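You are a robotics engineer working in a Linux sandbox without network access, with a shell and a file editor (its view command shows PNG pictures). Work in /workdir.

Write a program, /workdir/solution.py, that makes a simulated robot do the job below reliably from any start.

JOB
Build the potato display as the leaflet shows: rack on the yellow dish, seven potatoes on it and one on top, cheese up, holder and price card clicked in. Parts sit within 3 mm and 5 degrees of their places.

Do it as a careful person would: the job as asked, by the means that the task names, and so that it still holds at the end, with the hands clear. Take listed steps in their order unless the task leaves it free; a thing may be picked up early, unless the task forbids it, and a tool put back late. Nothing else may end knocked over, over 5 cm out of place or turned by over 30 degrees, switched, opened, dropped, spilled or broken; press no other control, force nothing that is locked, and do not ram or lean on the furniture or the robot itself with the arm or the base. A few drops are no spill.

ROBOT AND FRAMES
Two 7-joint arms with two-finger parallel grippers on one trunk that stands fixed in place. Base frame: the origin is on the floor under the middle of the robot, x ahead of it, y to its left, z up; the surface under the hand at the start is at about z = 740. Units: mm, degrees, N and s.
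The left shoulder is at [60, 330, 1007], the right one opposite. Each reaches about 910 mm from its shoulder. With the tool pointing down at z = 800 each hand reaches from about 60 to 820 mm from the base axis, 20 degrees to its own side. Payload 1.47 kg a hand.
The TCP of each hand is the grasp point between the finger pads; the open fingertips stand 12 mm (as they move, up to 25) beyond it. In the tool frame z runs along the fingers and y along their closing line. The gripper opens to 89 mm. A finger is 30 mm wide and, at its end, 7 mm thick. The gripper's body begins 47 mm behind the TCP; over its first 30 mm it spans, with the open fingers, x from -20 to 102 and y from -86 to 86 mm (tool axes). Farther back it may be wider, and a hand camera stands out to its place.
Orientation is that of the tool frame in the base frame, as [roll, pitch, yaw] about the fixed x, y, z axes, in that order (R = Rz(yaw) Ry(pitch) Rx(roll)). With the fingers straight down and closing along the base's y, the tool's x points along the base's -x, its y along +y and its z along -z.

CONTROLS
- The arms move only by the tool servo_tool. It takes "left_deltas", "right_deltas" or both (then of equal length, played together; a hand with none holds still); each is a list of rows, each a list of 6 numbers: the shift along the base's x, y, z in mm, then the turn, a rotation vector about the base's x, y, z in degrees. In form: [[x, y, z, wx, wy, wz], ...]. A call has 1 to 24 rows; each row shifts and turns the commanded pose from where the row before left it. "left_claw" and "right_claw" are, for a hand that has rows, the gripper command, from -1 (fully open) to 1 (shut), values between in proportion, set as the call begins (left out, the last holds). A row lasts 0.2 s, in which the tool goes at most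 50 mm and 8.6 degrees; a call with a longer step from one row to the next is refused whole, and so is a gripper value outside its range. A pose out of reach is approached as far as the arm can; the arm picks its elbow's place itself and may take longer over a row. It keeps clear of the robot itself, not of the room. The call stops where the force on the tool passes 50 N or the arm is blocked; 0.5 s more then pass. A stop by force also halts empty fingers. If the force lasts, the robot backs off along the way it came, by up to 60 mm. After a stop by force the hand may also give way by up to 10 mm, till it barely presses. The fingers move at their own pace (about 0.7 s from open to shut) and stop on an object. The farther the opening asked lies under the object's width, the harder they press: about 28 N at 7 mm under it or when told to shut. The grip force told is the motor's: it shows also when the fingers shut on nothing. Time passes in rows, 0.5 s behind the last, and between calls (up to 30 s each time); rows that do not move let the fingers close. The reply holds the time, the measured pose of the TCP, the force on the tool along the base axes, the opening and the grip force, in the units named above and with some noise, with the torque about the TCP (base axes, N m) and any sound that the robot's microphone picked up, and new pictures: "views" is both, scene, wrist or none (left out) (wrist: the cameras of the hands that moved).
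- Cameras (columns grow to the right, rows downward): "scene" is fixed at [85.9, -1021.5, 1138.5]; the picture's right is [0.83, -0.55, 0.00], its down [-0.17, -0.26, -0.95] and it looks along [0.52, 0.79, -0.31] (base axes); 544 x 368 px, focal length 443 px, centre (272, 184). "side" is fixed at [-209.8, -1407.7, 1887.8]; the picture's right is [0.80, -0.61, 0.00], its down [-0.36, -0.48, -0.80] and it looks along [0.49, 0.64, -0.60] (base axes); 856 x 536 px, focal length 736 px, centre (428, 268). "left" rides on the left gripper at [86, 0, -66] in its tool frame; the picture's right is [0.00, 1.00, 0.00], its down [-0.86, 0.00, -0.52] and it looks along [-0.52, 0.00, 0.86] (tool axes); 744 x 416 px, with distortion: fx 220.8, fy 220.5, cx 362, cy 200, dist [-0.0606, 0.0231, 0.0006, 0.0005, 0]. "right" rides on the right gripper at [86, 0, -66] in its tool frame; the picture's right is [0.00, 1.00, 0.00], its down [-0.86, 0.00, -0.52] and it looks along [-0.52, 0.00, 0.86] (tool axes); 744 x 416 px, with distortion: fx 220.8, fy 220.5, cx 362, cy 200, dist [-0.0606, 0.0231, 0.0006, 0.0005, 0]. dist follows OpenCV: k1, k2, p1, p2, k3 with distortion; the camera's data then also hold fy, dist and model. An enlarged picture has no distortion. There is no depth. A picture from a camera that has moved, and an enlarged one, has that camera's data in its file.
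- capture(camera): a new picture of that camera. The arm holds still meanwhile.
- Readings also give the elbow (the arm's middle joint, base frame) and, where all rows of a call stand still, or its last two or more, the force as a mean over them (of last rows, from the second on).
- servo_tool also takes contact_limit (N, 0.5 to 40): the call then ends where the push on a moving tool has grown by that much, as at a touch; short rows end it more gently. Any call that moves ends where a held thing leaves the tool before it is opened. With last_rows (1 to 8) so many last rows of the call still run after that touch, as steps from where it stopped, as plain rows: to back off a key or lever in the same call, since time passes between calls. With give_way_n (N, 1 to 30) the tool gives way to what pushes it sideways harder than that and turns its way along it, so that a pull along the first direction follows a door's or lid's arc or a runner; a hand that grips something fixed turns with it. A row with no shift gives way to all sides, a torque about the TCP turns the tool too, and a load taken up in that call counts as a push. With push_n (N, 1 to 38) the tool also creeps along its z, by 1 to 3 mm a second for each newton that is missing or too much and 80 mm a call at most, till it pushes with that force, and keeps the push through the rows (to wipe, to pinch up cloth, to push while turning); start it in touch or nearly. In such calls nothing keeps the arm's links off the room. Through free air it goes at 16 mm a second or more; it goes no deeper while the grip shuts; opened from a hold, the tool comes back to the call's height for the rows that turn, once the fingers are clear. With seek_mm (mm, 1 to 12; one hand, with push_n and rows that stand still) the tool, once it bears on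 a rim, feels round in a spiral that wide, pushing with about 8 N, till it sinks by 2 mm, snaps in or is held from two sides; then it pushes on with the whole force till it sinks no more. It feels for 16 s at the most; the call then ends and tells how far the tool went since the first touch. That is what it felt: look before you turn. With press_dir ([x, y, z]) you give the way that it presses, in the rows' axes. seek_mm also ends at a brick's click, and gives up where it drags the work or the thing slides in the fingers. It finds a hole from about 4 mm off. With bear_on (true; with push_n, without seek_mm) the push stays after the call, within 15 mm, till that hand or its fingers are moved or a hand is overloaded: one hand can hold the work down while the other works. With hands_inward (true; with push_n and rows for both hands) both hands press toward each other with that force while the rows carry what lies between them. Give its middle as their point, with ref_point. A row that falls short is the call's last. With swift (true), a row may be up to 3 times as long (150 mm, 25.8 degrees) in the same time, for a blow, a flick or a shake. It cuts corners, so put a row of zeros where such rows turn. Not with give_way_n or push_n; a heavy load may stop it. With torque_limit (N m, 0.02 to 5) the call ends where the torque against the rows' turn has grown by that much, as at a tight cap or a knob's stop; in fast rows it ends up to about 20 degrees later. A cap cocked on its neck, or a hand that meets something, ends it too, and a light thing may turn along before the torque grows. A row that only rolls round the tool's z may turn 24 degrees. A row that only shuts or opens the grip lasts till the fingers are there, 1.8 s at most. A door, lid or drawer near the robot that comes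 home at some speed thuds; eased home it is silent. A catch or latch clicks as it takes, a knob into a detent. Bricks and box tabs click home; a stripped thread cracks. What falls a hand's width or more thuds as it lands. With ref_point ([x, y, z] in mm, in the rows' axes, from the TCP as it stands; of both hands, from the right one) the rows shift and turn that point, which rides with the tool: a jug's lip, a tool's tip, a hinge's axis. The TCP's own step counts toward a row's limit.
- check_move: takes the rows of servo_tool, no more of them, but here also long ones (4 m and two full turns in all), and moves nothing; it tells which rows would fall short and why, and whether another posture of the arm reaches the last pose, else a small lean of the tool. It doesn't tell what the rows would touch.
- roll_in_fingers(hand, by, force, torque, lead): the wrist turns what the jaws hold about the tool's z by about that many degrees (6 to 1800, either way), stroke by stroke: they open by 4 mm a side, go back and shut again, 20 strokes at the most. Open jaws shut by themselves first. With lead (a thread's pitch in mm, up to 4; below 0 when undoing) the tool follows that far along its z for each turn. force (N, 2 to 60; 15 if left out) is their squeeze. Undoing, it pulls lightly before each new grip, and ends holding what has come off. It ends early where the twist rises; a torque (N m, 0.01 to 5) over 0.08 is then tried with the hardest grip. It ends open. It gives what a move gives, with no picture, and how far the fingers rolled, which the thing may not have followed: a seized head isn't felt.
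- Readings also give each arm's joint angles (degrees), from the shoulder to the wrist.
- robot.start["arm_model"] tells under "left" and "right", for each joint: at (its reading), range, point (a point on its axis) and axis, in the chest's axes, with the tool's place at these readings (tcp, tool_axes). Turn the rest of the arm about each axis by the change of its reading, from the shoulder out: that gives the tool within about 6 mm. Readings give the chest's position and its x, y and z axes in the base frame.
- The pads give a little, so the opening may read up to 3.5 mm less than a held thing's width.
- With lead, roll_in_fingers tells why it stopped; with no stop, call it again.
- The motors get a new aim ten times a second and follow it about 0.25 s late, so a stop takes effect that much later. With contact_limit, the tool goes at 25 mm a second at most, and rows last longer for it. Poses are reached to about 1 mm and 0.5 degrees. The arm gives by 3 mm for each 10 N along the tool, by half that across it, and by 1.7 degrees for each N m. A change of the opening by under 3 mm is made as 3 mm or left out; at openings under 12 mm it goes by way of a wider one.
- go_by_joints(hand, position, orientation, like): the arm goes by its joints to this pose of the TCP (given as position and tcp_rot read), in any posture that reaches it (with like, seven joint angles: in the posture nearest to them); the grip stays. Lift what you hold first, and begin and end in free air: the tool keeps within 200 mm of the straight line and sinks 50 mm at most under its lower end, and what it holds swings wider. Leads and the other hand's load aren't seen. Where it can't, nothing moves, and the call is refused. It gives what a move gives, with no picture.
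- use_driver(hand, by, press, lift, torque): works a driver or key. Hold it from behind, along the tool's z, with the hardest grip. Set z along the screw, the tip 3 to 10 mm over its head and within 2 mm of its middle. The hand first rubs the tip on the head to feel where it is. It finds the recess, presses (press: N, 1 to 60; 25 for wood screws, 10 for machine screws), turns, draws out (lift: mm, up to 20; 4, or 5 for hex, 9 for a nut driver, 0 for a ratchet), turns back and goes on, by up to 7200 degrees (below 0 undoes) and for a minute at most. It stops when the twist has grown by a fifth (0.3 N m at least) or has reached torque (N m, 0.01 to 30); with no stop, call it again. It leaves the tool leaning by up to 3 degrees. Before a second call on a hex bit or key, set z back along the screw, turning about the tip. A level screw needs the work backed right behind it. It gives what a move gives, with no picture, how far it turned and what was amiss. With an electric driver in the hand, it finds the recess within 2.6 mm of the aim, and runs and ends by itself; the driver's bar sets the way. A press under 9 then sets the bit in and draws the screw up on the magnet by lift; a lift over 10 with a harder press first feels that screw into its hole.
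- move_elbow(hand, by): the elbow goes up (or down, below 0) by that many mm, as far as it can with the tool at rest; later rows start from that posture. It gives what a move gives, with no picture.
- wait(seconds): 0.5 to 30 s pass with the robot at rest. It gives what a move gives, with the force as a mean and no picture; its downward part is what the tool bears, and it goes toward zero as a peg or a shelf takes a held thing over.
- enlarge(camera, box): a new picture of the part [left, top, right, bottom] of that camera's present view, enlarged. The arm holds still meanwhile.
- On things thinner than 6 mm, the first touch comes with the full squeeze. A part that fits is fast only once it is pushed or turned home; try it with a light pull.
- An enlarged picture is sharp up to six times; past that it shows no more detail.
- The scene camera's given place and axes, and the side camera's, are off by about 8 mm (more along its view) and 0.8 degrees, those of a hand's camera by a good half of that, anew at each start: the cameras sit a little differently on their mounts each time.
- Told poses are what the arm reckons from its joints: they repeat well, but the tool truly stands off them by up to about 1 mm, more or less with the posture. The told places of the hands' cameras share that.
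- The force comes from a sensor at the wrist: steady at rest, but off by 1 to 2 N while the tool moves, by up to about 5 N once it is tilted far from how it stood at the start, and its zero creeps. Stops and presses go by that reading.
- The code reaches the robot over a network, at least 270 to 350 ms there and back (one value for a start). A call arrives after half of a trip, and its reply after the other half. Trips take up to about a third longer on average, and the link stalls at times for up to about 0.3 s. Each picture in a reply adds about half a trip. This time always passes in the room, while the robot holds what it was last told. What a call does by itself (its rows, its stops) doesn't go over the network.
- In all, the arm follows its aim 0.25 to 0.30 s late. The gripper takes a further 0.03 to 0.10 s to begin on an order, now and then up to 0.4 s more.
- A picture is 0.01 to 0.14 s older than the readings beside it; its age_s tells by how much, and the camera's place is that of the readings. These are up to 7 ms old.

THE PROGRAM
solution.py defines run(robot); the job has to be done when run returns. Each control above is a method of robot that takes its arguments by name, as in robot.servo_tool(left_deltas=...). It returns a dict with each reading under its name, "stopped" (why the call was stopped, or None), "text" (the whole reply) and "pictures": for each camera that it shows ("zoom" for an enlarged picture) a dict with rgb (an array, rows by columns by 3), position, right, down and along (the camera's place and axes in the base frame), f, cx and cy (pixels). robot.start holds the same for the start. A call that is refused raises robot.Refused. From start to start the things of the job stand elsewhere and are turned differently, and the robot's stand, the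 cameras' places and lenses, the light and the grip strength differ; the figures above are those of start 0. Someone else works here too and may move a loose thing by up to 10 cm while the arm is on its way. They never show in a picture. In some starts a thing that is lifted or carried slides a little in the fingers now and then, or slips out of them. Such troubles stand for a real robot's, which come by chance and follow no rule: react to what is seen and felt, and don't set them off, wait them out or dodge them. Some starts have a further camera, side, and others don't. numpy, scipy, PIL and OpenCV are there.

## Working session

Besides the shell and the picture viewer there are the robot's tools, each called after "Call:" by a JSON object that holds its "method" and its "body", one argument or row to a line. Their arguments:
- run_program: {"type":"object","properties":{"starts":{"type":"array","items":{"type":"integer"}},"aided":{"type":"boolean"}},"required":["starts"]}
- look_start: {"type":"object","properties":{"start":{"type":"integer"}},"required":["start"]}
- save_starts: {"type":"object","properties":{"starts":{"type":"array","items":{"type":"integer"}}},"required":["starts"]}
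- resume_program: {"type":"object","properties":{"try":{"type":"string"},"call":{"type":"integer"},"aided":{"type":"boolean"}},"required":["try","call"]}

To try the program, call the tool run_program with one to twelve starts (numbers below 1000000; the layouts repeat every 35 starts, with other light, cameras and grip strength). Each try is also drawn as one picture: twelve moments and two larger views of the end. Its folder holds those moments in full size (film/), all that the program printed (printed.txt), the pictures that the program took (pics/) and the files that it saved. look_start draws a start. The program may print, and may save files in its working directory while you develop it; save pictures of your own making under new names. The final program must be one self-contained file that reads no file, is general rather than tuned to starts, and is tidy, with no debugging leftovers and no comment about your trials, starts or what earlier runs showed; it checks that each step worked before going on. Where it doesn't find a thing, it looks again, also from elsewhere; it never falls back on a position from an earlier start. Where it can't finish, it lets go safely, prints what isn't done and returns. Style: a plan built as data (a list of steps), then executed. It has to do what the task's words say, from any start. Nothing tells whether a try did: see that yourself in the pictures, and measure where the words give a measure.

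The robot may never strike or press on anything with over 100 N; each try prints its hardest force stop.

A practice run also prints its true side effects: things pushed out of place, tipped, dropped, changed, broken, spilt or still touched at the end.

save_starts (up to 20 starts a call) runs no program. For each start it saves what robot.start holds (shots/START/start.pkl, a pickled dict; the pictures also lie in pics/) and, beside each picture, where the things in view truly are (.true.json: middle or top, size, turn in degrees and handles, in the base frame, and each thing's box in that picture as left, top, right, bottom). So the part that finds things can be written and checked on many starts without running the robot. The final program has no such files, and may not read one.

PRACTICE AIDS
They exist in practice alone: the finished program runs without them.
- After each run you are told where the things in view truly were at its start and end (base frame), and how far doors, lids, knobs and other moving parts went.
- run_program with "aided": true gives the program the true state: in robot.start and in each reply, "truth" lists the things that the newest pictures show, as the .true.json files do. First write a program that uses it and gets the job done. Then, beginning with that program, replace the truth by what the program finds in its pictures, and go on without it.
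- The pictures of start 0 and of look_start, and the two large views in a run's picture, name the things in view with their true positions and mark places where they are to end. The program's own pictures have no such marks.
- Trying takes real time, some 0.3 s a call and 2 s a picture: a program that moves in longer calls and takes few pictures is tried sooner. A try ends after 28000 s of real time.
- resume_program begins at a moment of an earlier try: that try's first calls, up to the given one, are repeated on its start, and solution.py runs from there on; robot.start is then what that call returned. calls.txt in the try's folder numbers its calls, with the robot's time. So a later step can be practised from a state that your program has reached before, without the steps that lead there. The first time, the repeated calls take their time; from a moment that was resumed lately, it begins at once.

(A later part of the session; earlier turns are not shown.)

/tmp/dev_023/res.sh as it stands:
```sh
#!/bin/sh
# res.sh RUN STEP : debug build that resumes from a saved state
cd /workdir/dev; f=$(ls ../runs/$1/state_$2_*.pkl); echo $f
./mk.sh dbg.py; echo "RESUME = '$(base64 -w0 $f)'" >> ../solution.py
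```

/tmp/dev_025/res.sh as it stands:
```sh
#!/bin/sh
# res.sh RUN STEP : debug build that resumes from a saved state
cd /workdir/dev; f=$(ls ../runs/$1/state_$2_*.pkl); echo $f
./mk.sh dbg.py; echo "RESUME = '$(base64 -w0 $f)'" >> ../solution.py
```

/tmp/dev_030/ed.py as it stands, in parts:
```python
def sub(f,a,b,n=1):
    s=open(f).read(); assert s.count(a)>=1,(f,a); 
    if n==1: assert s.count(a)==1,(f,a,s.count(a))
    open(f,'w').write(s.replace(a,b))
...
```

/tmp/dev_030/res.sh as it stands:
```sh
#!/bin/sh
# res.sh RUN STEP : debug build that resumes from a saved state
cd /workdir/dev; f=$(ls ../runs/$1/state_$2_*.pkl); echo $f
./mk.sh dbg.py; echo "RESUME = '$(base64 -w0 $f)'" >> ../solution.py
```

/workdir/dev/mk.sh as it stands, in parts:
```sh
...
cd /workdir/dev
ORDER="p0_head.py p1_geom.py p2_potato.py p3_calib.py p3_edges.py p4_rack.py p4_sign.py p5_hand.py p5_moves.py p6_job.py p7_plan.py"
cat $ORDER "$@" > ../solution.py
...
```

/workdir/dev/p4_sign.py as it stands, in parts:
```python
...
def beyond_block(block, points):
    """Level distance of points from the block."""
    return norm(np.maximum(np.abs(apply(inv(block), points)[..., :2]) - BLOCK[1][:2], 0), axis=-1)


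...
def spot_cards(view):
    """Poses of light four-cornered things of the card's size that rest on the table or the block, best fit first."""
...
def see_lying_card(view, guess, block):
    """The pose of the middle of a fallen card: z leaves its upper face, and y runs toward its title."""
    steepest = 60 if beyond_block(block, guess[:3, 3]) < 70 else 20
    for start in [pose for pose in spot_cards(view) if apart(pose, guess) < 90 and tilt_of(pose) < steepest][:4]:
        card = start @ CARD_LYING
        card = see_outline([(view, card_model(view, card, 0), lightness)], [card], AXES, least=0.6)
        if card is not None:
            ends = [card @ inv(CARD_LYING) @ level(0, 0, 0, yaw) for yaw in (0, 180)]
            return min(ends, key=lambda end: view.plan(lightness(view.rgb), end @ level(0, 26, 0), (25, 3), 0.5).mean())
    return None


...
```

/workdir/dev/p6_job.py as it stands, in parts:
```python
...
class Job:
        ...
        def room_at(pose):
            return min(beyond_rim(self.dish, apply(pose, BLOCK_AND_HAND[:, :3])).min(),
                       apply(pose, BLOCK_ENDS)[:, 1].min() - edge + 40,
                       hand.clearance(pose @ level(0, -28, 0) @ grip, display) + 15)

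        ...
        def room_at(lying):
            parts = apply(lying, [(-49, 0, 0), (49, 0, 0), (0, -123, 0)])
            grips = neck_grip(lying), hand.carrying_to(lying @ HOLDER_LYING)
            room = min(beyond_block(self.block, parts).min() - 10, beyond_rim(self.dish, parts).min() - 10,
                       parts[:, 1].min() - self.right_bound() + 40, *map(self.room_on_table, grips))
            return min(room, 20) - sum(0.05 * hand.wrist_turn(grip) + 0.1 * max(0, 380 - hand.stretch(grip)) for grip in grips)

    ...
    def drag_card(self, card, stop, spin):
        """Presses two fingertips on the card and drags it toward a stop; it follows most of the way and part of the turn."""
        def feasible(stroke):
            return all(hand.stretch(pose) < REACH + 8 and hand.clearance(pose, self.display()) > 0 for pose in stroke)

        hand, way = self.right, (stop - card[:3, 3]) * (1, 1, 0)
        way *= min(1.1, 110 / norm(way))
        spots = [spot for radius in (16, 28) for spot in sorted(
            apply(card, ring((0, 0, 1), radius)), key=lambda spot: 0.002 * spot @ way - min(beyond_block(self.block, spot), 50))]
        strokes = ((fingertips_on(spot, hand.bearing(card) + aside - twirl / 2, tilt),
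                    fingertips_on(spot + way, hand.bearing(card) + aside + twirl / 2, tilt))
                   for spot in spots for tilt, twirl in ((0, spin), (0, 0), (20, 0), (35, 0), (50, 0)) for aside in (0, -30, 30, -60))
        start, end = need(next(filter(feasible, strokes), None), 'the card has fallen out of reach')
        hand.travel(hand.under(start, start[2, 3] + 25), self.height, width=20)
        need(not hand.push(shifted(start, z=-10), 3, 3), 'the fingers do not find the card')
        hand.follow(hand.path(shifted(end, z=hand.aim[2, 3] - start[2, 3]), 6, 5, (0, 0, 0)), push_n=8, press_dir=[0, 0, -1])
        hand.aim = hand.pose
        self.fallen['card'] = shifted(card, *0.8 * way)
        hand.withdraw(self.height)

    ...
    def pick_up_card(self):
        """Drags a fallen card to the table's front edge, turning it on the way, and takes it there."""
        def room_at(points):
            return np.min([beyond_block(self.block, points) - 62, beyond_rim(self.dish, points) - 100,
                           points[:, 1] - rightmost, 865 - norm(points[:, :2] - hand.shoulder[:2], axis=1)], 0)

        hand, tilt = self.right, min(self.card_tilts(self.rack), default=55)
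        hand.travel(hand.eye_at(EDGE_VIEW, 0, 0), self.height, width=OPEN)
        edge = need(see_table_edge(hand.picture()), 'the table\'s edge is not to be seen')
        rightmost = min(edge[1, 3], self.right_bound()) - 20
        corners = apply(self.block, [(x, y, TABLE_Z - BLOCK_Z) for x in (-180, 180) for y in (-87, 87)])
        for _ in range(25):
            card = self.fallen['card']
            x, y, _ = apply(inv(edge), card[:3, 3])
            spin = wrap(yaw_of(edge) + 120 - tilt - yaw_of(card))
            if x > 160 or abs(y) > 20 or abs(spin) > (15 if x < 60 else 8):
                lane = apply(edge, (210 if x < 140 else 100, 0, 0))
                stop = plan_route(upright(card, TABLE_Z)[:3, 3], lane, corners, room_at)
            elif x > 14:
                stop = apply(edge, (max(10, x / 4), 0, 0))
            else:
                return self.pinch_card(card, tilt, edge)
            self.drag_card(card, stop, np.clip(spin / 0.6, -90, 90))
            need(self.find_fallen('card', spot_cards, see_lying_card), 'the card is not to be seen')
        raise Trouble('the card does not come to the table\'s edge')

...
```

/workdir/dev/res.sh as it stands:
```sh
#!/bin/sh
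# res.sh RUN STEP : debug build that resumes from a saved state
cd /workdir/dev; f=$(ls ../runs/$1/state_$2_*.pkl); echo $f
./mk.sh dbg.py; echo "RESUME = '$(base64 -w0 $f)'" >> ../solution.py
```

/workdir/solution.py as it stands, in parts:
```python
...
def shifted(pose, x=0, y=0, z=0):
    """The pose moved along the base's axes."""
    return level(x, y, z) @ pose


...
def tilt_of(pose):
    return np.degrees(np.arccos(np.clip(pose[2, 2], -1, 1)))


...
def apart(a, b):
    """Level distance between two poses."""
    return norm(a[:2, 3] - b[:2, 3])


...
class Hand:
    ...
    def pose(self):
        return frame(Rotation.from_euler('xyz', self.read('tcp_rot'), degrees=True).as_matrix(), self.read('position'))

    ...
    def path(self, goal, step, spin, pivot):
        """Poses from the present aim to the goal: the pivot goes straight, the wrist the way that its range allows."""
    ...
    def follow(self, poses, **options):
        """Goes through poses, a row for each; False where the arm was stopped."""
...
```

```bash
cd /workdir/dev; cat /tmp/cloop.py; cat dbg.py; sed -n 85,125p ../runs/038_start53/log.txt | cut -c1-220
```

```text
EXTRA = dict(clutter=[], missed=[], rack_trim=np.zeros(2), fallen={}); SHIFT = 1
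def run(robot):
    Job.__init__ = _restored
    job = Job(Spy(robot)); h = job.right; g = np.random.default_rng(SEED)
    try:
        job.take_card(see_standing_card(job.find_block(), job.block)); home = job.block
        for k in range(6):
            job.block = job.block if k == 0 else B
            at = job.block @ CARD_STAND @ twist([*g.uniform(-6, 6, 2), g.uniform(28, 70), *g.uniform(-5, 5, 3)])
            h.travel(h.carrying_to(at), 1000)
            h.let_go(40); log('== DROP', k, show(at)); h.withdraw(job.height); job.fallen.clear()
            for job.attempt in range(3):
                try:
                    standing = see_standing_card(job.find_block(), job.block); log('   standing', show(standing))
                    if (standing is None or tilt_of(standing) > 1) and job.find_fallen('card', spot_cards, see_lying_card): job.pick_up_card()
                    else: job.take_card(need(standing, 'the card is not to be seen'))
                    B = job.block
                    break
                except Trouble: job.recover()
            else: break
    except Exception: log(_tb.format_exc())


# ======== debugging hooks
import json as _json, functools as _ft, traceback as _tb, time as _time
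from PIL import Image as _Image
np.set_printoptions(suppress=True, linewidth=200, precision=1)
TAG = ['x']
DEBUG = {}
_fo = fit_outline
def fit_outline(*a):
    r = _fo(*a); DEBUG['share'] = r[1]; return r
_count = [0]
TRUTH = {}
_log = open('log.txt', 'w'); _trace = open('trace.txt', 'w')
def log(*a):
    print(*a, file=_log, flush=True)


class Spy:
    def __init__(self, robot):
        self.__dict__['r'] = robot
        self.__dict__['hands'] = {}
        self.__dict__['n'] = [0]

    def __getattr__(self, k):
        v = getattr(self.r, k)
        if not callable(v) or k == 'Refused':
            return v

        def call(**kw):
            out = v(**kw)
            self.n[0] += 1
            TRUTH['clock'], TRUTH['n'] = out.get('clock', TRUTH.get('clock')), self.n[0]
            if out.get('truth'):
                TRUTH['last'] = out['truth']
            for name, p in (out.get('pictures') or {}).items():
                cam = kw.get('camera', name)
                _count[0] += 1
                f = '%03d_%s_%s%s' % (_count[0], TAG[-1], cam[0], 'z' if name == 'zoom' else 'w')
                TRUTH['pic'] = f
                _Image.fromarray(p['rgb']).save(f + '.png', compress_level=1)
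                d = {a: (b.tolist() if hasattr(b, 'tolist') else b) for a, b in p.items() if a != 'rgb'}
                d['truth'] = out.get('truth')
                for n, h in self.hands.items():
                    d['h_' + n] = dict(tcp=h.read('position'), rot=h.read('tcp_rot'), width=h.read('width'), mount=h.mount.tolist(), load=None if h.load is None else h.load.tolist())
                d['cam'] = cam
                d['job'] = {a: getattr(JOB[0], a).tolist() for a in ('dish', 'rack', 'block', 'holder') if getattr(JOB[0], a, None) is not None}
                _json.dump(d, open(f + '.json', 'w'))
            if k == 'go_by_joints':
                log('    joints #%d %.0fs' % (self.n[0], out['clock']), kw['hand'], np.round(out[kw['hand'] + '_joint angles']).astype(int).tolist(), out[kw['hand'] + '_position'], out['stopped'])
            if k == 'servo_tool':
                n = 'left' if 'left_deltas' in kw else 'right'
                print(self.n[0], '%.0f' % out['clock'], TAG[-1], n[0], len(kw[n + '_deltas']), out[n + '_position'], out[n + '_tcp_rot'], 'F', out[n + '_contact_force'], 'w', out[n + '_width'], np.round(out[n + '_joint angles']).astype(int).tolist(), out['stopped'] and out['stopped'][:60], file=_trace, flush=True)
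                notes = [l for l in out['text'].split('\n') if 'joints allow' not in l and not ('force on the tool changed' in l and TAG[-1] in ('setpotato', 'setrack', 'moveaside', 'dragcard', 'takelyingholder')) and not l.startswith(('left_', 'right_', 'chest', 'clock'))]
                n = 'left' if 'left_deltas' in kw else 'right'
                q = np.round(out[n + '_joint angles']).astype(int).tolist()
                if abs(q[4]) > 140 or abs(q[6]) > 172:
                    if TRUTH.get('q') != q: notes.append('WRIST')
                    TRUTH['q'] = q
                notes = [n for n in notes if not n.startswith('stops so far')]
                if notes:
                    log('    ! #%d %s %.0fs %s' % (self.n[0], TAG[-1], out['clock'], n[0]), out[n + '_position'], out[n + '_contact_force'], out[n + '_width'], q, ' | '.join(notes)[:170])
            return out
        return call


def true(name, near=None):
    T = [t for t in TRUTH.get('last', []) if t['name'] == name]
    if near is not None:
        T.sort(key=lambda t: norm(np.array(t['centre']) - near[:3] + (0, 0, 20)))
    return T[0] if T else None


def brief(t):
    return '' if t is None else 'T(%d %d %d yaw %d tilt %d)' % (*t['centre'], t['yaw'], t['tilt'])


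def show(P):
    return 'None' if P is None else '(%.1f %.1f %.1f yaw %.1f tilt %.1f)' % (*P[:3, 3], yaw_of(P), tilt_of(P))


def six(M):
    return np.round(np.r_[M[:3, 3], Rotation.from_matrix(M[:3, :3]).as_rotvec(degrees=True)], 1).tolist()


def _tagged(name, f):
    @_ft.wraps(f)
    def g(*a, **k):
        TAG.append(name)
        try:
            return f(*a, **k)
        finally:
            TAG.pop()
    return g


for _n in ('find_dish', 'find_loose_rack', 'find_block', 'fetch_potato', 'fallen_potato', 'move_aside', 'take_potato', 'take_holder', 'line_up_holder', 'line_up_card', 'recover', 'click_in', 'find_fallen', 'drag_card', 'pinch_card', 'take_card', 'take_lying_holder', 'pick_up_holder'):
    setattr(Job, _n, _tagged(_n.replace('_', ''), getattr(Job, _n)))


def _told(name, thing):
    f = globals()[name]
    def g(*a, **k):
        DEBUG['share'] = -1
        r = f(*a, **k)
        P = r[0] if isinstance(r, tuple) else r
        extra = (0 if r[1] is None else len(r[1])) if isinstance(r, tuple) else '%.2f' % DEBUG['share']
        if name == 'see_outline' and TAG[-1] in ('finddish', 'findblock', 'findfallen'): return r
        log('   ', TRUTH.get('pic'), name, show(P), extra, brief(true(thing, None if P is None else P[:3, 3])) if thing else '')
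        return r
    globals()[name] = g


for _n, _t in (('see_potato', 'cheese potato'), ('see_dish', 'square yellow dish'), ('see_rack', 'potato rack'), ('see_block', 'slotted block'), ('see_outline', None), ('see_lying_card', 'cheese potato price card'), ('see_lying_holder', 'card holder'), ('see_table_edge', None)):
    _told(_n, _t)

_fd = see_face_down
def see_face_down(*a):
    r = _fd(*a); log('    FACEDOWN', TRUTH.get('pic'), show(r[0]) if r else None, '%.2f' % DEBUG['share'], brief(true('cheese potato', a[1][:3, 3]))); return r
_tp = Job.take_potato
def _take(self, potato, grip):
    log('    GRIP', show(potato), grip.hand.name, grip[1:])
    return _tp(self, potato, grip)
Job.take_potato = _take

_sm = solve_mount
def solve_mount(*a):
    r = _sm(*a); log('    mount', six(r[0]), show(r[1]), '%.2f' % r[2]); return r

_sh = Hand.seen_holding
def _seen(self, pose, name):
    before = self.load
    _sh(self, pose, name)
    log('    in hand', name, six(inv(before) @ self.load))
Hand.seen_holding = _seen

_ce = Job.close_enough
def _close(self, pose, place, *a):
    r = _ce(self, pose, place, *a)
    if pose is not None: log('    OFF', TAG[-1], six(inv(place) @ pose), r)
    return r
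Job.close_enough = _close

_need = need
def need(value, complaint):
    try:
        return _need(value, complaint)
    except Trouble:
        log('  TROUBLE #%d' % TRUTH.get('n', 0), TAG, complaint)
        raise

JOB = [None]
DROPS = []      # (name, condition(hand, pose), extra twist): practice drops, in order
_take2, _follow = Hand.take, Hand.follow
def _take3(self, thing, least, most, name):
    _take2(self, thing, least, most, name); self.what = name
Hand.take = _take3
def _follow2(self, poses, **o):
    if DROPS and self.load is not None and getattr(self, 'what', None) == DROPS[0][0]:
        for k, p in enumerate(poses):
            if DROPS[0][1](self, p @ self.load):
                d = DROPS.pop(0); w = self.load_width
                _follow(self, poses[:k + 1], **o)
                if len(d) > 2: _follow(self, self.path(self.aim @ self.load @ twist(d[2]) @ inv(self.load), 20, 8, (0, 0, 0)))
                log('  DROP', d[0], show(self.aim @ self.load))
                self.send([[0] * 6] * 2, width=min(OPEN, w + 25)); self.send([[0, 0, 10, 0, 0, 0]] * 3); self.send([[0] * 6], width=max(0, w - 14))
                self.aim = self.pose
                return False
    return _follow(self, poses, **o)
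Hand.follow = _follow2
def lifted(h): return lambda hand, p: p[2, 3] - hand.source[2, 3] >= h
def carried(d): return lambda hand, p: apart(p, hand.source) >= d
_init = Job.__init__
def _new(self, robot):
    _init(self, robot); JOB[0] = self; robot.hands.update(left=self.left, right=self.right)
Job.__init__ = _new


def _step(s):
    def act(*a):
        log('ACT', s.name, '#%d %.0fs' % (TRUTH.get('n', 0), TRUTH.get('clock', 0)), 'R', np.round(JOB[0].right.read('joint angles')).astype(int).tolist(), np.round(JOB[0].right.read('elbow')).astype(int).tolist())
        return s.action(*a)
    def check(*a):
        r = s.check(*a)
        if r: log('DONE', s.name, '#%d %.0fs' % (TRUTH.get('n', 0), TRUTH.get('clock', 0)))
        return r
    return s._replace(check=_tagged(s.check.__name__.replace('_', ''), check), action=_tagged(s.action.__name__.replace('_', ''), act))
PLAN = [_step(s) for s in PLAN]

import pickle as _pk, base64 as _b64, copy as _cp
RESUME = None; EXTRA = {}; KEEP = 99; SHIFT = 0
_co = carry_out
def carry_out(job, step, troubles):
    k = ALL.index(step)
    st = {a: b for a, b in job.__dict__.items() if a not in ('left', 'right') and not isinstance(b, View)}
    for n in ('left', 'right'):
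        h = getattr(job, n)
        st[n] = {a: b for a, b in h.__dict__.items() if a not in ('robot', 'reply', 'lens')}
        st[n]['lens'] = {a: b for a, b in h.lens.__dict__.items() if a != 'rgb'}
        st[n]['reply'] = {a: b for a, b in h.reply.items() if a not in ('pictures', 'truth')}
    _pk.dump((k, st), open('state_%02d_call%d.pkl' % (k, TRUTH.get('n', 0)), 'wb'))
    return _co(job, step, troubles)
ALL = list(PLAN)

def _restored(self, robot):
    k, st = _pk.loads(_b64.b64decode(RESUME))
    for n in ('left', 'right'):
        h = Hand.__new__(Hand); h.__dict__.update(st[n]); h.robot = robot
        h.lens = View.__new__(View); h.lens.__dict__.update(st[n]['lens']); h.lens.rgb = np.zeros((416, 744, 3))
        st[n] = h
    self.__dict__.update(st); self.__dict__.update(EXTRA); JOB[0] = self; robot.hands.update(left=self.left, right=self.right)

_run = run
def run(robot):
    t = _time.time()
    if RESUME:
        Job.__init__ = _restored
        del PLAN[:_pk.loads(_b64.b64decode(RESUME))[0] + SHIFT]
        del PLAN[KEEP:]
    try:
        _run(Spy(robot))
    except Exception:
        log(_tb.format_exc()); print('CRASH', _tb.format_exc()[-300:])
    log('real %.0f s' % (_time.time() - t))
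def once(n, f): return lambda hand, p: len(JOB[0].filled) >= n and f(hand, p)
def tumbles(robot_seed, count, first=0):
    g = np.random.default_rng(robot_seed)
    return [('potato', once(n, lifted(g.uniform(45, 110))), [0, 0, 0, *g.uniform(-22, 22, 2), 0]) for n in sorted(g.integers(first, 8, count))]

_dc = Job.drag_card
def _drag(self, card, stop, spin):
    log('    DRAG to', np.round(stop[:2]), 'spin %.0f' % spin); return _dc(self, card, stop, spin)
Job.drag_card = _drag
    DRAG to [ 824. -640.] spin -90
    065_findfallen_rz see_lying_card None -1.00 T(784 -572 756 yaw -121 tilt 116)
    067_findfallen_rz see_lying_card (783.3 -571.2 756.8 yaw -120.9 tilt 25.9) 1.00 T(784 -572 756 yaw -121 tilt 116)
    DRAG to [ 823. -640.] spin -90
    068_findfallen_rz see_lying_card None -1.00 T(784 -572 756 yaw -121 tilt 115)
    joints #511 1721s right [-14, -25, 0, 126, 3, 70, -15] [439.6, -419.7, 1080.2] None
    070_findfallen_rz see_lying_card (783.6 -571.3 756.4 yaw -120.9 tilt 25.8) 1.00 T(784 -572 756 yaw -121 tilt 115)
    DRAG to [ 824. -641.] spin -90
    071_findfallen_rz see_lying_card None -1.00 T(784 -572 756 yaw -121 tilt 116)
    073_findfallen_rz see_lying_card (783.6 -571.2 756.6 yaw -120.9 tilt 25.9) 1.00 T(784 -572 756 yaw -121 tilt 116)
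    DRAG to [ 824. -640.] spin -90
    074_findfallen_rz see_lying_card None -1.00 T(784 -572 756 yaw -121 tilt 116)
    076_findfallen_rz see_lying_card (783.4 -571.2 756.8 yaw -121.0 tilt 25.9) 1.00 T(784 -572 756 yaw -121 tilt 116)
    DRAG to [ 823. -640.] spin -90
    077_findfallen_rz see_lying_card None -1.00 T(783 -572 756 yaw -121 tilt 116)
    079_findfallen_rz see_lying_card (783.2 -571.3 756.8 yaw -121.0 tilt 25.9) 1.00 T(783 -572 756 yaw -121 tilt 116)
    DRAG to [ 823. -641.] spin -90
    ! #586 dragcard 1856s r [820.0, -631.7, 767.8] [-0.3, -2.8, 2.5] 19.6 [-27, 68, 6, 70, -8, -8, 0] stopped in row 13 (right hand): the force on the tool passed its limit at 50 N (the readings are from after the stop);
    080_findfallen_rz see_lying_card None -1.00 T(784 -572 756 yaw -121 tilt 115)
    082_findfallen_rz see_lying_card (783.6 -571.2 756.7 yaw -121.0 tilt 25.8) 1.00 T(784 -572 756 yaw -121 tilt 115)
    DRAG to [ 824. -640.] spin -90
    083_findfallen_rz see_lying_card None -1.00 T(784 -572 756 yaw -121 tilt 115)
    085_findfallen_rz see_lying_card (783.4 -571.5 756.4 yaw -121.0 tilt 25.7) 1.00 T(784 -572 756 yaw -121 tilt 115)
    DRAG to [ 823. -641.] spin -90
    086_findfallen_rz see_lying_card None -1.00 T(784 -573 756 yaw -121 tilt 115)
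    088_findfallen_rz see_lying_card (784.0 -571.7 756.5 yaw -121.0 tilt 25.5) 1.00 T(784 -573 756 yaw -121 tilt 115)
    DRAG to [ 824. -641.] spin -90
    089_findfallen_rz see_lying_card None -1.00 T(784 -573 756 yaw -121 tilt 115)
    091_findfallen_rz see_lying_card (783.7 -571.9 756.6 yaw -121.0 tilt 25.5) 1.00 T(784 -573 756 yaw -121 tilt 115)
    DRAG to [ 824. -641.] spin -90
    092_findfallen_rz see_lying_card None -1.00 T(784 -573 756 yaw -121 tilt 115)
    094_findfallen_rz see_lying_card (783.7 -571.7 756.4 yaw -121.1 tilt 25.5) 1.00 T(784 -573 756 yaw -121 tilt 115)
    DRAG to [ 824. -641.] spin -90
    095_findfallen_rz see_lying_card None -1.00 T(784 -573 756 yaw -121 tilt 115)
    joints #708 2069s right [-15, -26, 0, 126, 3, 70, -16] [439.7, -418.6, 1079.9] None
    097_findfallen_rz see_lying_card (783.4 -572.1 756.4 yaw -121.1 tilt 25.5) 1.00 T(784 -573 756 yaw -121 tilt 115)
    DRAG to [ 823. -641.] spin -90
    098_findfallen_rz see_lying_card None -1.00 T(784 -573 756 yaw -121 tilt 115)
    100_findfallen_rz see_lying_card (783.6 -571.8 756.5 yaw -121.1 tilt 25.4) 1.00 T(784 -573 756 yaw -121 tilt 115)
    DRAG to [ 824. -641.] spin -90
    101_findfallen_rz see_lying_card None -1.00 T(784 -573 756 yaw -121 tilt 115)
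```

```bash
cd /workdir/runs/038_start53; grep -n "^58[0-9] " trace.txt | cut -c1-200; grep -n "^56[0-9] " trace.txt | cut -c1-200; sed -n 1,84p log.txt | cut -c1-150 | grep -v "see_lying_card None" | head -60; tail -5 printed.txt
```

```text
499:580 1843 findfallen r 1 [675.9, -582.6, 957.7] [-179.9, -30.2, 0.2] F [1.1, -2.0, -0.2] w 19.6 [-45, 23, 23, 102, 8, 30, -32] None
500:582 1845 dragcard r 2 [675.3, -583.3, 990.4] [-179.9, -30.2, 0.2] F [0.9, -2.0, -0.3] w 19.6 [-46, 21, 23, 99, 8, 35, -31] None
501:583 1847 dragcard r 5 [787.1, -577.6, 991.5] [-179.8, -50.2, -18.3] F [1.2, -3.7, 0.5] w 19.6 [-22, 33, 3, 92, -4, 5, 2] None
502:584 1850 dragcard r 8 [786.6, -576.3, 804.1] [180.0, -50.2, -18.1] F [0.8, -3.1, 0.5] w 19.6 [-19, 54, 0, 91, -4, -15, 3] None
503:585 1853 dragcard r 12 [787.4, -576.3, 778.8] [-179.9, -50.2, -18.2] F [1.2, -3.1, 0.9] w 19.6 [-19, 58, 0, 89, -4, -16, 3] stopped in row 11 (right hand): the force on the tool change
504:586 1856 dragcard r 15 [820.0, -631.7, 767.8] [-180.0, -50.4, -18.2] F [-0.3, -2.8, 2.5] w 19.6 [-27, 68, 6, 70, -8, -8, 0] stopped in row 13 (right hand): the force on the tool passed
505:587 1858 dragcard r 2 [797.8, -624.1, 786.3] [180.0, -50.5, -18.2] F [1.0, -3.0, 0.2] w 19.6 [-27, 61, 6, 80, -8, -12, 0] None
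506:588 1861 dragcard r 14 [797.8, -623.6, 989.7] [180.0, -50.5, -18.2] F [1.0, -3.0, 0.4] w 19.6 [-30, 39, 10, 83, -7, 8, 0] None
507:589 1863 findfallen r 5 [699.5, -631.0, 989.7] [179.9, -30.2, 0.2] F [0.8, -2.2, -0.2] w 19.6 [-51, 31, 29, 86, -1, 39, -29] None
481:560 1807 dragcard r 1 [669.0, -575.1, 989.7] [179.9, -29.9, 0.2] F [1.1, -1.8, -0.5] w 19.6 [-36, 18, 13, 101, 14, 34, -35] None
482:561 1809 dragcard r 5 [786.5, -577.6, 990.4] [-179.9, -50.3, -18.7] F [1.3, -2.9, 0.1] w 19.6 [-17, 33, -2, 92, 5, 5, -4] None
483:562 1812 dragcard r 8 [787.1, -576.4, 804.2] [-179.9, -50.1, -18.7] F [1.1, -3.1, 0.2] w 19.6 [-19, 54, 2, 91, 5, -14, -5] None
484:563 1816 dragcard r 12 [787.9, -576.8, 778.5] [-179.8, -50.1, -18.8] F [1.3, -3.6, 1.4] w 19.6 [-20, 58, 2, 88, 4, -16, -5] stopped in row 12 (right hand): the force on the tool change
485:564 1820 dragcard r 15 [831.5, -651.4, 767.9] [-179.9, -50.2, -18.7] F [-2.6, 0.1, 7.7] w 19.6 [-27, 73, 8, 61, -1, -3, -9] None
486:565 1821 dragcard r 2 [808.8, -644.5, 779.7] [179.8, -49.8, -18.5] F [0.9, -3.2, 0.2] w 19.6 [-28, 65, 8, 73, -1, -7, -9] None
487:566 1822 dragcard r 1 [808.9, -644.3, 779.7] [179.8, -49.8, -18.5] F [1.2, -3.1, 0.2] w 19.6 [-28, 65, 8, 73, -1, -7, -9] None
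488:567 1823 dragcard r 1 [808.9, -644.3, 779.6] [179.8, -49.8, -18.5] F [1.1, -3.2, 0.3] w 19.6 [-28, 65, 8, 73, -1, -7, -9] None
489:568 1824 dragcard r 1 [809.7, -643.9, 787.0] [-179.7, -50.4, -18.8] F [1.2, -3.2, 0.3] w 19.6 [-28, 64, 8, 73, -1, -8, -9] None
490:569 1828 dragcard r 14 [809.6, -644.1, 990.6] [-179.8, -50.4, -18.8] F [1.1, -3.2, 0.2] w 19.6 [-28, 43, 8, 76, 0, 11, -7] None
    001_findblock_rz see_block (774.9 -487.7 768.0 yaw -121.5 tilt 0.0) 0.92 T(774 -489 754 yaw -121 tilt 0)
    001_findblock_rz see_outline (744.7 -537.1 746.0 yaw -121.4 tilt 0.0) 1.00 
    002_takecard_rw see_outline (775.0 -486.1 768.0 yaw -121.4 tilt 0.0) 0.58 
== DROP 0 (749.3 -539.7 780.1 yaw -122.3 tilt 4.9)
    003_findblock_rz see_block (774.3 -488.8 768.0 yaw -121.3 tilt 0.0) 0.73 T(774 -489 754 yaw -121 tilt 0)
    003_findblock_rz see_outline None 0.17 
    003_findblock_rz see_outline None 0.64 
   standing None
    005_findfallen_rz see_lying_card (706.0 -504.2 757.0 yaw 58.5 tilt 26.5) 1.00 T(706 -505 756 yaw -121 tilt 116)
    006_x_rw see_outline (198.0 -635.0 740.0 yaw 0.2 tilt 0.0) 1.00 
    006_x_rw see_table_edge (198.0 -635.0 740.0 yaw 0.2 tilt 0.0) 1.00 
    DRAG to [ 637. -544.] spin 61
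    009_findfallen_rz see_lying_card (706.0 -504.6 756.7 yaw 58.5 tilt 26.4) 1.00 T(706 -506 756 yaw -121 tilt 116)
    DRAG to [ 637. -545.] spin 61
    012_findfallen_rz see_lying_card (705.3 -504.8 756.5 yaw 58.6 tilt 26.3) 1.00 T(706 -506 756 yaw -121 tilt 115)
    DRAG to [ 636. -545.] spin 61
    015_findfallen_rz see_lying_card (705.1 -505.1 756.8 yaw 58.6 tilt 26.2) 1.00 T(706 -506 756 yaw -121 tilt 115)
    DRAG to [ 636. -545.] spin 61
    018_findfallen_rz see_lying_card (704.1 -505.0 756.4 yaw 58.5 tilt 25.9) 1.00 T(705 -506 756 yaw -122 tilt 115)
    DRAG to [ 635. -545.] spin 61
    021_findfallen_rz see_lying_card (703.8 -505.3 756.3 yaw 58.5 tilt 25.8) 1.00 T(704 -506 756 yaw -121 tilt 115)
    DRAG to [ 635. -545.] spin 61
    024_findfallen_rz see_lying_card (703.5 -505.4 756.2 yaw 58.6 tilt 25.7) 1.00 T(704 -506 756 yaw -121 tilt 115)
    DRAG to [ 634. -545.] spin 61
    027_findfallen_rz see_lying_card (703.1 -505.6 756.0 yaw 58.6 tilt 25.6) 1.00 T(704 -507 756 yaw -121 tilt 115)
    DRAG to [ 634. -546.] spin 61
    030_findfallen_rz see_lying_card (702.9 -506.0 756.2 yaw 58.5 tilt 25.5) 1.00 T(703 -507 755 yaw -121 tilt 115)
    DRAG to [ 634. -546.] spin 61
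    033_findfallen_rz see_lying_card (702.1 -506.2 756.0 yaw 58.6 tilt 25.4) 1.00 T(703 -507 755 yaw -121 tilt 114)
    DRAG to [ 633. -546.] spin 61
    036_findfallen_rz see_lying_card (701.8 -506.3 756.0 yaw 58.7 tilt 25.3) 1.00 T(702 -507 755 yaw -121 tilt 114)
    DRAG to [ 633. -546.] spin 61
    039_findfallen_rz see_lying_card (701.3 -506.5 756.1 yaw 58.5 tilt 25.1) 1.00 T(702 -508 755 yaw -121 tilt 114)
    DRAG to [ 632. -547.] spin 61
    042_findfallen_rz see_lying_card (700.9 -506.9 756.0 yaw 58.5 tilt 25.1) 1.00 T(701 -508 755 yaw -121 tilt 114)
    DRAG to [ 632. -547.] spin 61
    045_findfallen_rz see_lying_card (700.2 -507.5 755.7 yaw 58.3 tilt 25.0) 1.00 T(701 -508 755 yaw -122 tilt 114)
    DRAG to [ 631. -548.] spin 61
    048_findfallen_rz see_lying_card (699.7 -508.0 755.8 yaw 58.2 tilt 25.0) 1.00 T(700 -509 755 yaw -122 tilt 114)
    DRAG to [ 630. -548.] spin 62
    051_findfallen_rz see_lying_card (698.7 -508.4 755.7 yaw 58.4 tilt 24.8) 1.00 T(699 -509 755 yaw -122 tilt 114)
    DRAG to [ 629. -548.] spin 61
    052_findfallen_rz see_lying_card (658.5 -500.1 741.7 yaw 81.2 tilt 0.2) 1.00 T(659 -501 741 yaw -99 tilt 90)
    DRAG to [ 619. -569.] spin 23
    053_findfallen_rz see_lying_card (627.2 -557.1 741.4 yaw 96.8 tilt 0.2) 1.00 T(628 -558 741 yaw -83 tilt 90)
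    DRAG to [ 298. -635.] spin -3
    054_findfallen_rz see_lying_card (538.2 -572.7 741.3 yaw 93.7 tilt 1.1) 1.00 T(539 -574 741 yaw -86 tilt 90)
    DRAG to [ 298. -635.] spin 2
    055_findfallen_rz see_lying_card (450.3 -592.8 741.4 yaw 94.4 tilt 1.0) 1.00 T(451 -593 741 yaw -86 tilt 90)
    DRAG to [ 298. -635.] spin 1
    056_findfallen_rz see_lying_card (364.4 -614.5 741.3 yaw 95.3 tilt 1.0) 1.00 T(365 -615 741 yaw -85 tilt 90)
    DRAG to [ 298. -635.] spin -0
    057_findfallen_rz see_lying_card (307.3 -631.3 741.4 yaw 96.5 tilt 0.9) 1.00 T(308 -632 741 yaw -84 tilt 90)
    DRAG to [ 225. -635.] spin -2
    058_findfallen_rz see_lying_card (235.3 -632.6 741.5 yaw 95.6 tilt 0.9) 1.00 T(236 -633 741 yaw -84 tilt 90)
    DRAG to [ 208. -635.] spin -1
    059_findfallen_rz see_lying_card (213.2 -637.2 741.4 yaw 95.9 tilt 0.8) 1.00 T(214 -637 741 yaw -84 tilt 90)
    DRAG to [ 208. -635.] spin -1
    060_findfallen_rz see_lying_card (210.7 -637.0 741.6 yaw 94.9 tilt 0.8) 1.00 T(211 -638 741 yaw -85 tilt 90)
    joints #438 1587s right [-104, 28, -6, 116, 48, 118, 114] [139.6, -655.8, 942.4] None
```

View /workdir/runs/038_start53/079_findfallen_rz.png

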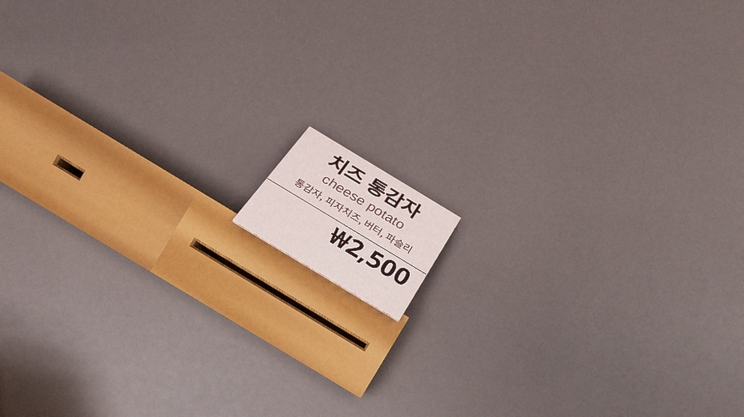

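```bash
cd /workdir/dev; cat > /tmp/e.py <<'EOF'
from ed import *
sub('p4_sign.py', """    steepest = 60 if beyond_block(block, guess[:3, 3]) < 70 else 20
    for start in [pose for pose in spot_cards(view) if apart(pose, guess) < 90 and tilt_of(pose) < steepest][:4]:
""", """    def likely(pose):
        return apart(pose, guess) < 90 and tilt_of(pose) < (60 if beyond_block(block, pose[:3, 3]) < 70 else 20)

    for start in list(filter(likely, spot_cards(view)))[:4]:
""")
sub('p6_job.py', """            if x > 160 or abs(y) > 20 or abs(spin) > (15 if x < 60 else 8):
""", """            if tilt_of(card) > 10:
                sideways = np.cross(card[:3, 2], (0, 0, 100)) / norm(card[:2, 2])
                stops, spin = card[:3, 3] + np.outer((1, -1), sideways), 0
                stop = stops[np.argmax(room_at(stops))]
            elif x > 160 or abs(y) > 20 or abs(spin) > (15 if x < 60 else 8):
""")
sub('p6_job.py', """        hand.follow(hand.path(shifted(end, z=hand.aim[2, 3] - start[2, 3]), 6, 5, (0, 0, 0)), push_n=8, press_dir=[0, 0, -1])
""", """        end[2, 3] = hand.aim[2, 3]
        hand.follow(hand.path(end, 5, 4, (0, 0, 0)), push_n=8, press_dir=[0, 0, -1], contact_limit=20)
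""")
EOF
./py /tmp/e.py; sed -i 's/for k in range(6):/for k in range(COUNT):/' /tmp/cloop.py; ./res.sh 018_start53 21; (echo "SEED = 3; COUNT = 3"; cat /tmp/cloop.py) >> ../solution.py; cat ed.py; ls ../runs/038_start53/*.txt; grep -n SEED ../runs/038_start53/*.py | head
```

```text
../runs/018_start53/state_21_call558.pkl
2183 ../solution.py
def sub(f,a,b,n=1):
    s=open(f).read(); assert s.count(a)>=1,(f,a); 
    if n==1: assert s.count(a)==1,(f,a,s.count(a))
    open(f,'w').write(s.replace(a,b))
def between(f,a,b,new):
    s=open(f).read(); i=s.index(a); j=s.index(b,i+1) if b else len(s); open(f,'w').write(s[:i]+new+s[j:])
../runs/038_start53/calls.txt
../runs/038_start53/log.txt
../runs/038_start53/printed.txt
../runs/038_start53/trace.txt
2178:SEED = 1
2182:    job = Job(Spy(robot)); h = job.right; g = np.random.default_rng(SEED)
```

```bash
cd /workdir/dev; ./res.sh 018_start53 21; (echo "SEED = 1; COUNT = 4"; cat /tmp/cloop.py) >> ../solution.py
```

```text
../runs/018_start53/state_21_call558.pkl
2183 ../solution.py
```

Call:
{"method": "resume_program", "body": {
  "try": "018_start53",
  "call": 558,
  "aided": true
}}

```text
start 53: the program ran to its end; ended at 1304 s after 267 calls; force stops 0; side effects: none; picture: runs/039_start53/film.png
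truly, at the start (base frame, mm): square yellow dish middle [597.0, -293.0, 776.0], turned 177.0 degrees; potato rack middle [592.0, -632.0, 765.0], turned 46.0 degrees; cheese potato middle [452.0, -73.0, 764.0], turned -178.0 degrees; cheese potato middle [453.0, 13.0, 764.0], turned 175.0 degrees; cheese potato middle [452.0, 96.0, 764.0], turned 0.0 degrees; cheese potato middle [550.0, -74.0, 764.0], turned 179.0 degrees; cheese potato middle [549.0, 8.0, 764.0], turned -5.0 degrees; cheese potato middle [552.0, 98.0, 764.0], turned -176.0 degrees; cheese potato middle [646.0, -79.0, 764.0], turned 3.0 degrees; cheese potato middle [649.0, 10.0, 764.0], turned 177.0 degrees; card holder middle [839.0, -455.0, 811.0], turned -104.0 degrees; cheese potato price card middle [813.0, -567.0, 781.0], turned -104.0 degrees; dark baking tray middle [550.0, 10.0, 746.0], turned -91.0 degrees; uncapped kale pouch middle [557.0, 300.0, 806.0], turned -87.0 degrees; uncapped kale pouch middle [627.0, 300.0, 806.0], turned -92.0 degrees; uncapped kale pouch middle [697.0, 300.0, 806.0], turned -89.0 degrees
truly, at the end (base frame, mm): square yellow dish middle [597.0, -293.0, 776.0], turned 177.0 degrees; potato rack middle [597.0, -292.0, 820.0], turned -93.0 degrees; cheese potato middle [663.0, -342.0, 835.0], turned -93.0 degrees; cheese potato middle [596.0, -290.0, 874.0], turned -93.0 degrees; cheese potato middle [595.0, -290.0, 835.0], turned -93.0 degrees; cheese potato middle [668.0, -246.0, 835.0], turned -93.0 degrees; cheese potato middle [591.0, -368.0, 835.0], turned -93.0 degrees; cheese potato middle [523.0, -335.0, 835.0], turned -93.0 degrees; cheese potato middle [600.0, -213.0, 835.0], turned -93.0 degrees; cheese potato middle [528.0, -239.0, 835.0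], turned -93.0 degrees; card holder middle [705.0, -295.0, 881.0], turned -93.0 degrees; cheese potato price card middle [851.0, -389.0, 756.0], turned -96.0 degrees; uncapped carrot pouch middle [557.0, 420.0, 806.0], turned -93.0 degrees; uncapped kale pouch middle [557.0, 300.0, 806.0], turned -87.0 degrees; uncapped carrot pouch middle [627.0, 420.0, 806.0], turned -88.0 degrees; uncapped kale pouch middle [627.0, 300.0, 806.0], turned -92.0 degrees
truly, parts that move: pizza box inner wall turns from 90 (shut) to 0 (open) degrees: 0 at the start, 0 to 0 on the way, 0 at the end; pizza box left front ear turns from 90 (shut) to 0 (open) degrees: -0 at the start, -0 to -0 on the way, -0 at the end; pizza box wall top turns from 90 (shut) to 0 (open) degrees: -0 at the start, -0 to -0 on the way, -0 at the end; pizza box front wall turns from 90 (shut) to 0 (open) degrees: -0 at the start, -0 to -0 on the way, -0 at the end; pizza box right front ear turns from 90 (shut) to 0 (open) degrees: -0 at the start, -0 to -0 on the way, -0 at the end
```

```bash
cd /workdir/runs/039_start53; cut -c1-170 log.txt
```

```text
    001_findblock_rz see_block (774.9 -487.7 768.0 yaw -121.5 tilt 0.0) 0.92 T(774 -489 754 yaw -121 tilt 0)
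    001_findblock_rz see_outline (744.7 -537.1 746.0 yaw -121.4 tilt 0.0) 1.00 
    002_takecard_rw see_outline (775.3 -485.6 768.0 yaw -121.5 tilt 0.0) 0.62 
== DROP 0 (749.3 -539.7 780.1 yaw -122.3 tilt 4.9)
    003_findblock_rz see_block (774.1 -488.4 768.0 yaw -121.4 tilt 0.0) 0.75 T(774 -489 754 yaw -122 tilt 0)
    003_findblock_rz see_outline None 0.39 
    003_findblock_rz see_outline None 0.69 
   standing None
    005_findfallen_rz see_lying_card (708.4 -502.8 757.2 yaw 58.5 tilt 27.2) 1.00 T(709 -504 756 yaw -122 tilt 116)
    006_x_rw see_outline (197.9 -635.0 740.0 yaw 1.1 tilt 0.0) 1.00 
    006_x_rw see_table_edge (197.9 -635.0 740.0 yaw 1.1 tilt 0.0) 1.00 
    DRAG to [ 656. -588.] spin 0
    007_findfallen_rz see_lying_card (699.7 -534.7 756.2 yaw 60.9 tilt 26.0) 1.00 T(700 -536 756 yaw -119 tilt 115)
    DRAG to [ 653. -623.] spin 0
    008_findfallen_rz see_lying_card (689.1 -579.1 755.7 yaw 63.6 tilt 24.8) 1.00 T(689 -580 755 yaw -116 tilt 114)
    DRAG to [ 647. -670.] spin 0
    009_findfallen_rz see_lying_card (662.2 -641.9 741.6 yaw 65.1 tilt 0.8) 1.00 T(663 -643 741 yaw -115 tilt 90)
    DRAG to [ 298. -633.] spin 52
    010_findfallen_rz see_lying_card (572.3 -642.1 741.5 yaw 97.0 tilt 0.1) 1.00 T(572 -643 741 yaw -83 tilt 90)
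    DRAG to [ 298. -633.] spin -2
    011_findfallen_rz see_lying_card (477.7 -634.8 741.7 yaw 96.5 tilt 1.1) 1.00 T(478 -636 741 yaw -83 tilt 90)
    DRAG to [ 298. -633.] spin -1
    012_findfallen_rz see_lying_card (385.7 -627.2 741.4 yaw 96.2 tilt 1.1) 1.00 T(386 -628 741 yaw -84 tilt 90)
    DRAG to [ 298. -633.] spin -0
    013_findfallen_rz see_lying_card (305.0 -628.7 741.4 yaw 96.6 tilt 1.0) 1.00 T(305 -629 741 yaw -83 tilt 90)
    DRAG to [ 225. -635.] spin -1
    014_findfallen_rz see_lying_card (234.3 -632.6 741.3 yaw 97.5 tilt 0.9) 1.00 T(235 -633 741 yaw -82 tilt 90)
    DRAG to [ 208. -635.] spin -2
    015_findfallen_rz see_lying_card (211.6 -635.4 741.6 yaw 94.9 tilt 0.9) 1.00 T(212 -636 741 yaw -85 tilt 90)
    joints #145 1098s right [-104, 28, -6, 116, 48, 118, 113] [139.7, -653.9, 942.2] None
    joints #157 1121s right [-42, -17, -9, 129, -3, 68, 39] [298.4, -633.2, 1000.1] None
== DROP 1 (741.2 -540.3 797.1 yaw -121.0 tilt 5.4)
    016_findblock_rz see_block (776.8 -534.8 768.0 yaw -115.1 tilt 0.0) 0.43 T(766 -557 754 yaw -115 tilt 0)
    016_findblock_rz see_outline None 0.36 
    016_findblock_rz see_outline None 0.58 
   standing None
    018_findfallen_rz see_lying_card (769.6 -517.8 769.9 yaw -117.5 tilt 0.1) 1.00 T(770 -519 769 yaw -118 tilt 90)
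    019_x_rw see_outline (197.8 -635.0 740.0 yaw -0.0 tilt 0.0) 0.94 
    019_x_rw see_table_edge (197.8 -635.0 740.0 yaw -0.0 tilt 0.0) 0.94 
    DRAG to [ 690. -518.] spin -90
    020_findfallen_rz see_lying_card (746.1 -507.3 759.8 yaw -115.1 tilt 31.8) 1.00 T(746 -508 759 yaw -115 tilt 59)
    DRAG to [ 788. -417.] spin 0
    021_findfallen_rz see_lying_card (793.9 -447.7 758.2 yaw -118.1 tilt 29.1) 1.00 T(794 -449 758 yaw -118 tilt 62)
    DRAG to [ 841. -360.] spin 0
    ! #204 dragcard 1217s r [830.8, -358.8, 779.4] [-1.0, -5.3, 4.6] 20.4 [-12, 58, 13, 76, 18, 16, -45] the right wrist leant on something, up to 6 N
    ! #205 dragcard 1218s r [812.8, -359.2, 797.9] [0.9, -2.6, 0.6] 20.0 [-14, 52, 15, 83, 19, 16, -46] the right wrist leant on something, up to 6 N
    022_findfallen_rz see_lying_card (850.1 -388.0 756.6 yaw -95.2 tilt 16.5) 1.00 T(851 -389 756 yaw -96 tilt 76)
    DRAG to [ 905. -304.] spin 0
  TROUBLE #213 ['x', 'dragcard'] the card has fallen out of reach
    023_findblock_rz see_block None 0.20 T(886 -458 754 yaw -123 tilt 0)
    025_findblock_rz see_block (886.6 -458.0 768.0 yaw -123.2 tilt 0.0) 0.87 T(886 -458 754 yaw -123 tilt 0)
    025_findblock_rz see_outline None 0.42 
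    025_findblock_rz see_outline None 0.68 
   standing None
    026_findfallen_rz see_lying_card (850.0 -388.4 756.8 yaw -95.2 tilt 16.5) 1.00 T(851 -389 756 yaw -96 tilt 76)
    027_x_rw see_outline (197.8 -635.0 740.0 yaw 0.5 tilt 0.0) 0.94 
    027_x_rw see_table_edge (197.8 -635.0 740.0 yaw 0.5 tilt 0.0) 0.94 
    DRAG to [ 904. -305.] spin 0
  TROUBLE #239 ['x', 'dragcard'] the card has fallen out of reach
    028_findblock_rz see_block (886.3 -458.2 768.0 yaw -123.2 tilt 0.0) 0.84 T(886 -458 754 yaw -123 tilt 0)
    028_findblock_rz see_outline None 0.42 
    028_findblock_rz see_outline None 0.69 
   standing None
    029_findfallen_rz see_lying_card (850.4 -388.4 756.8 yaw -95.1 tilt 16.5) 1.00 T(851 -389 756 yaw -96 tilt 76)
    030_x_rw see_outline (197.9 -635.0 740.0 yaw 0.9 tilt 0.0) 1.00 
    030_x_rw see_table_edge (197.9 -635.0 740.0 yaw 0.9 tilt 0.0) 1.00 
    DRAG to [ 905. -304.] spin 0
  TROUBLE #259 ['x', 'dragcard'] the card has fallen out of reach
```

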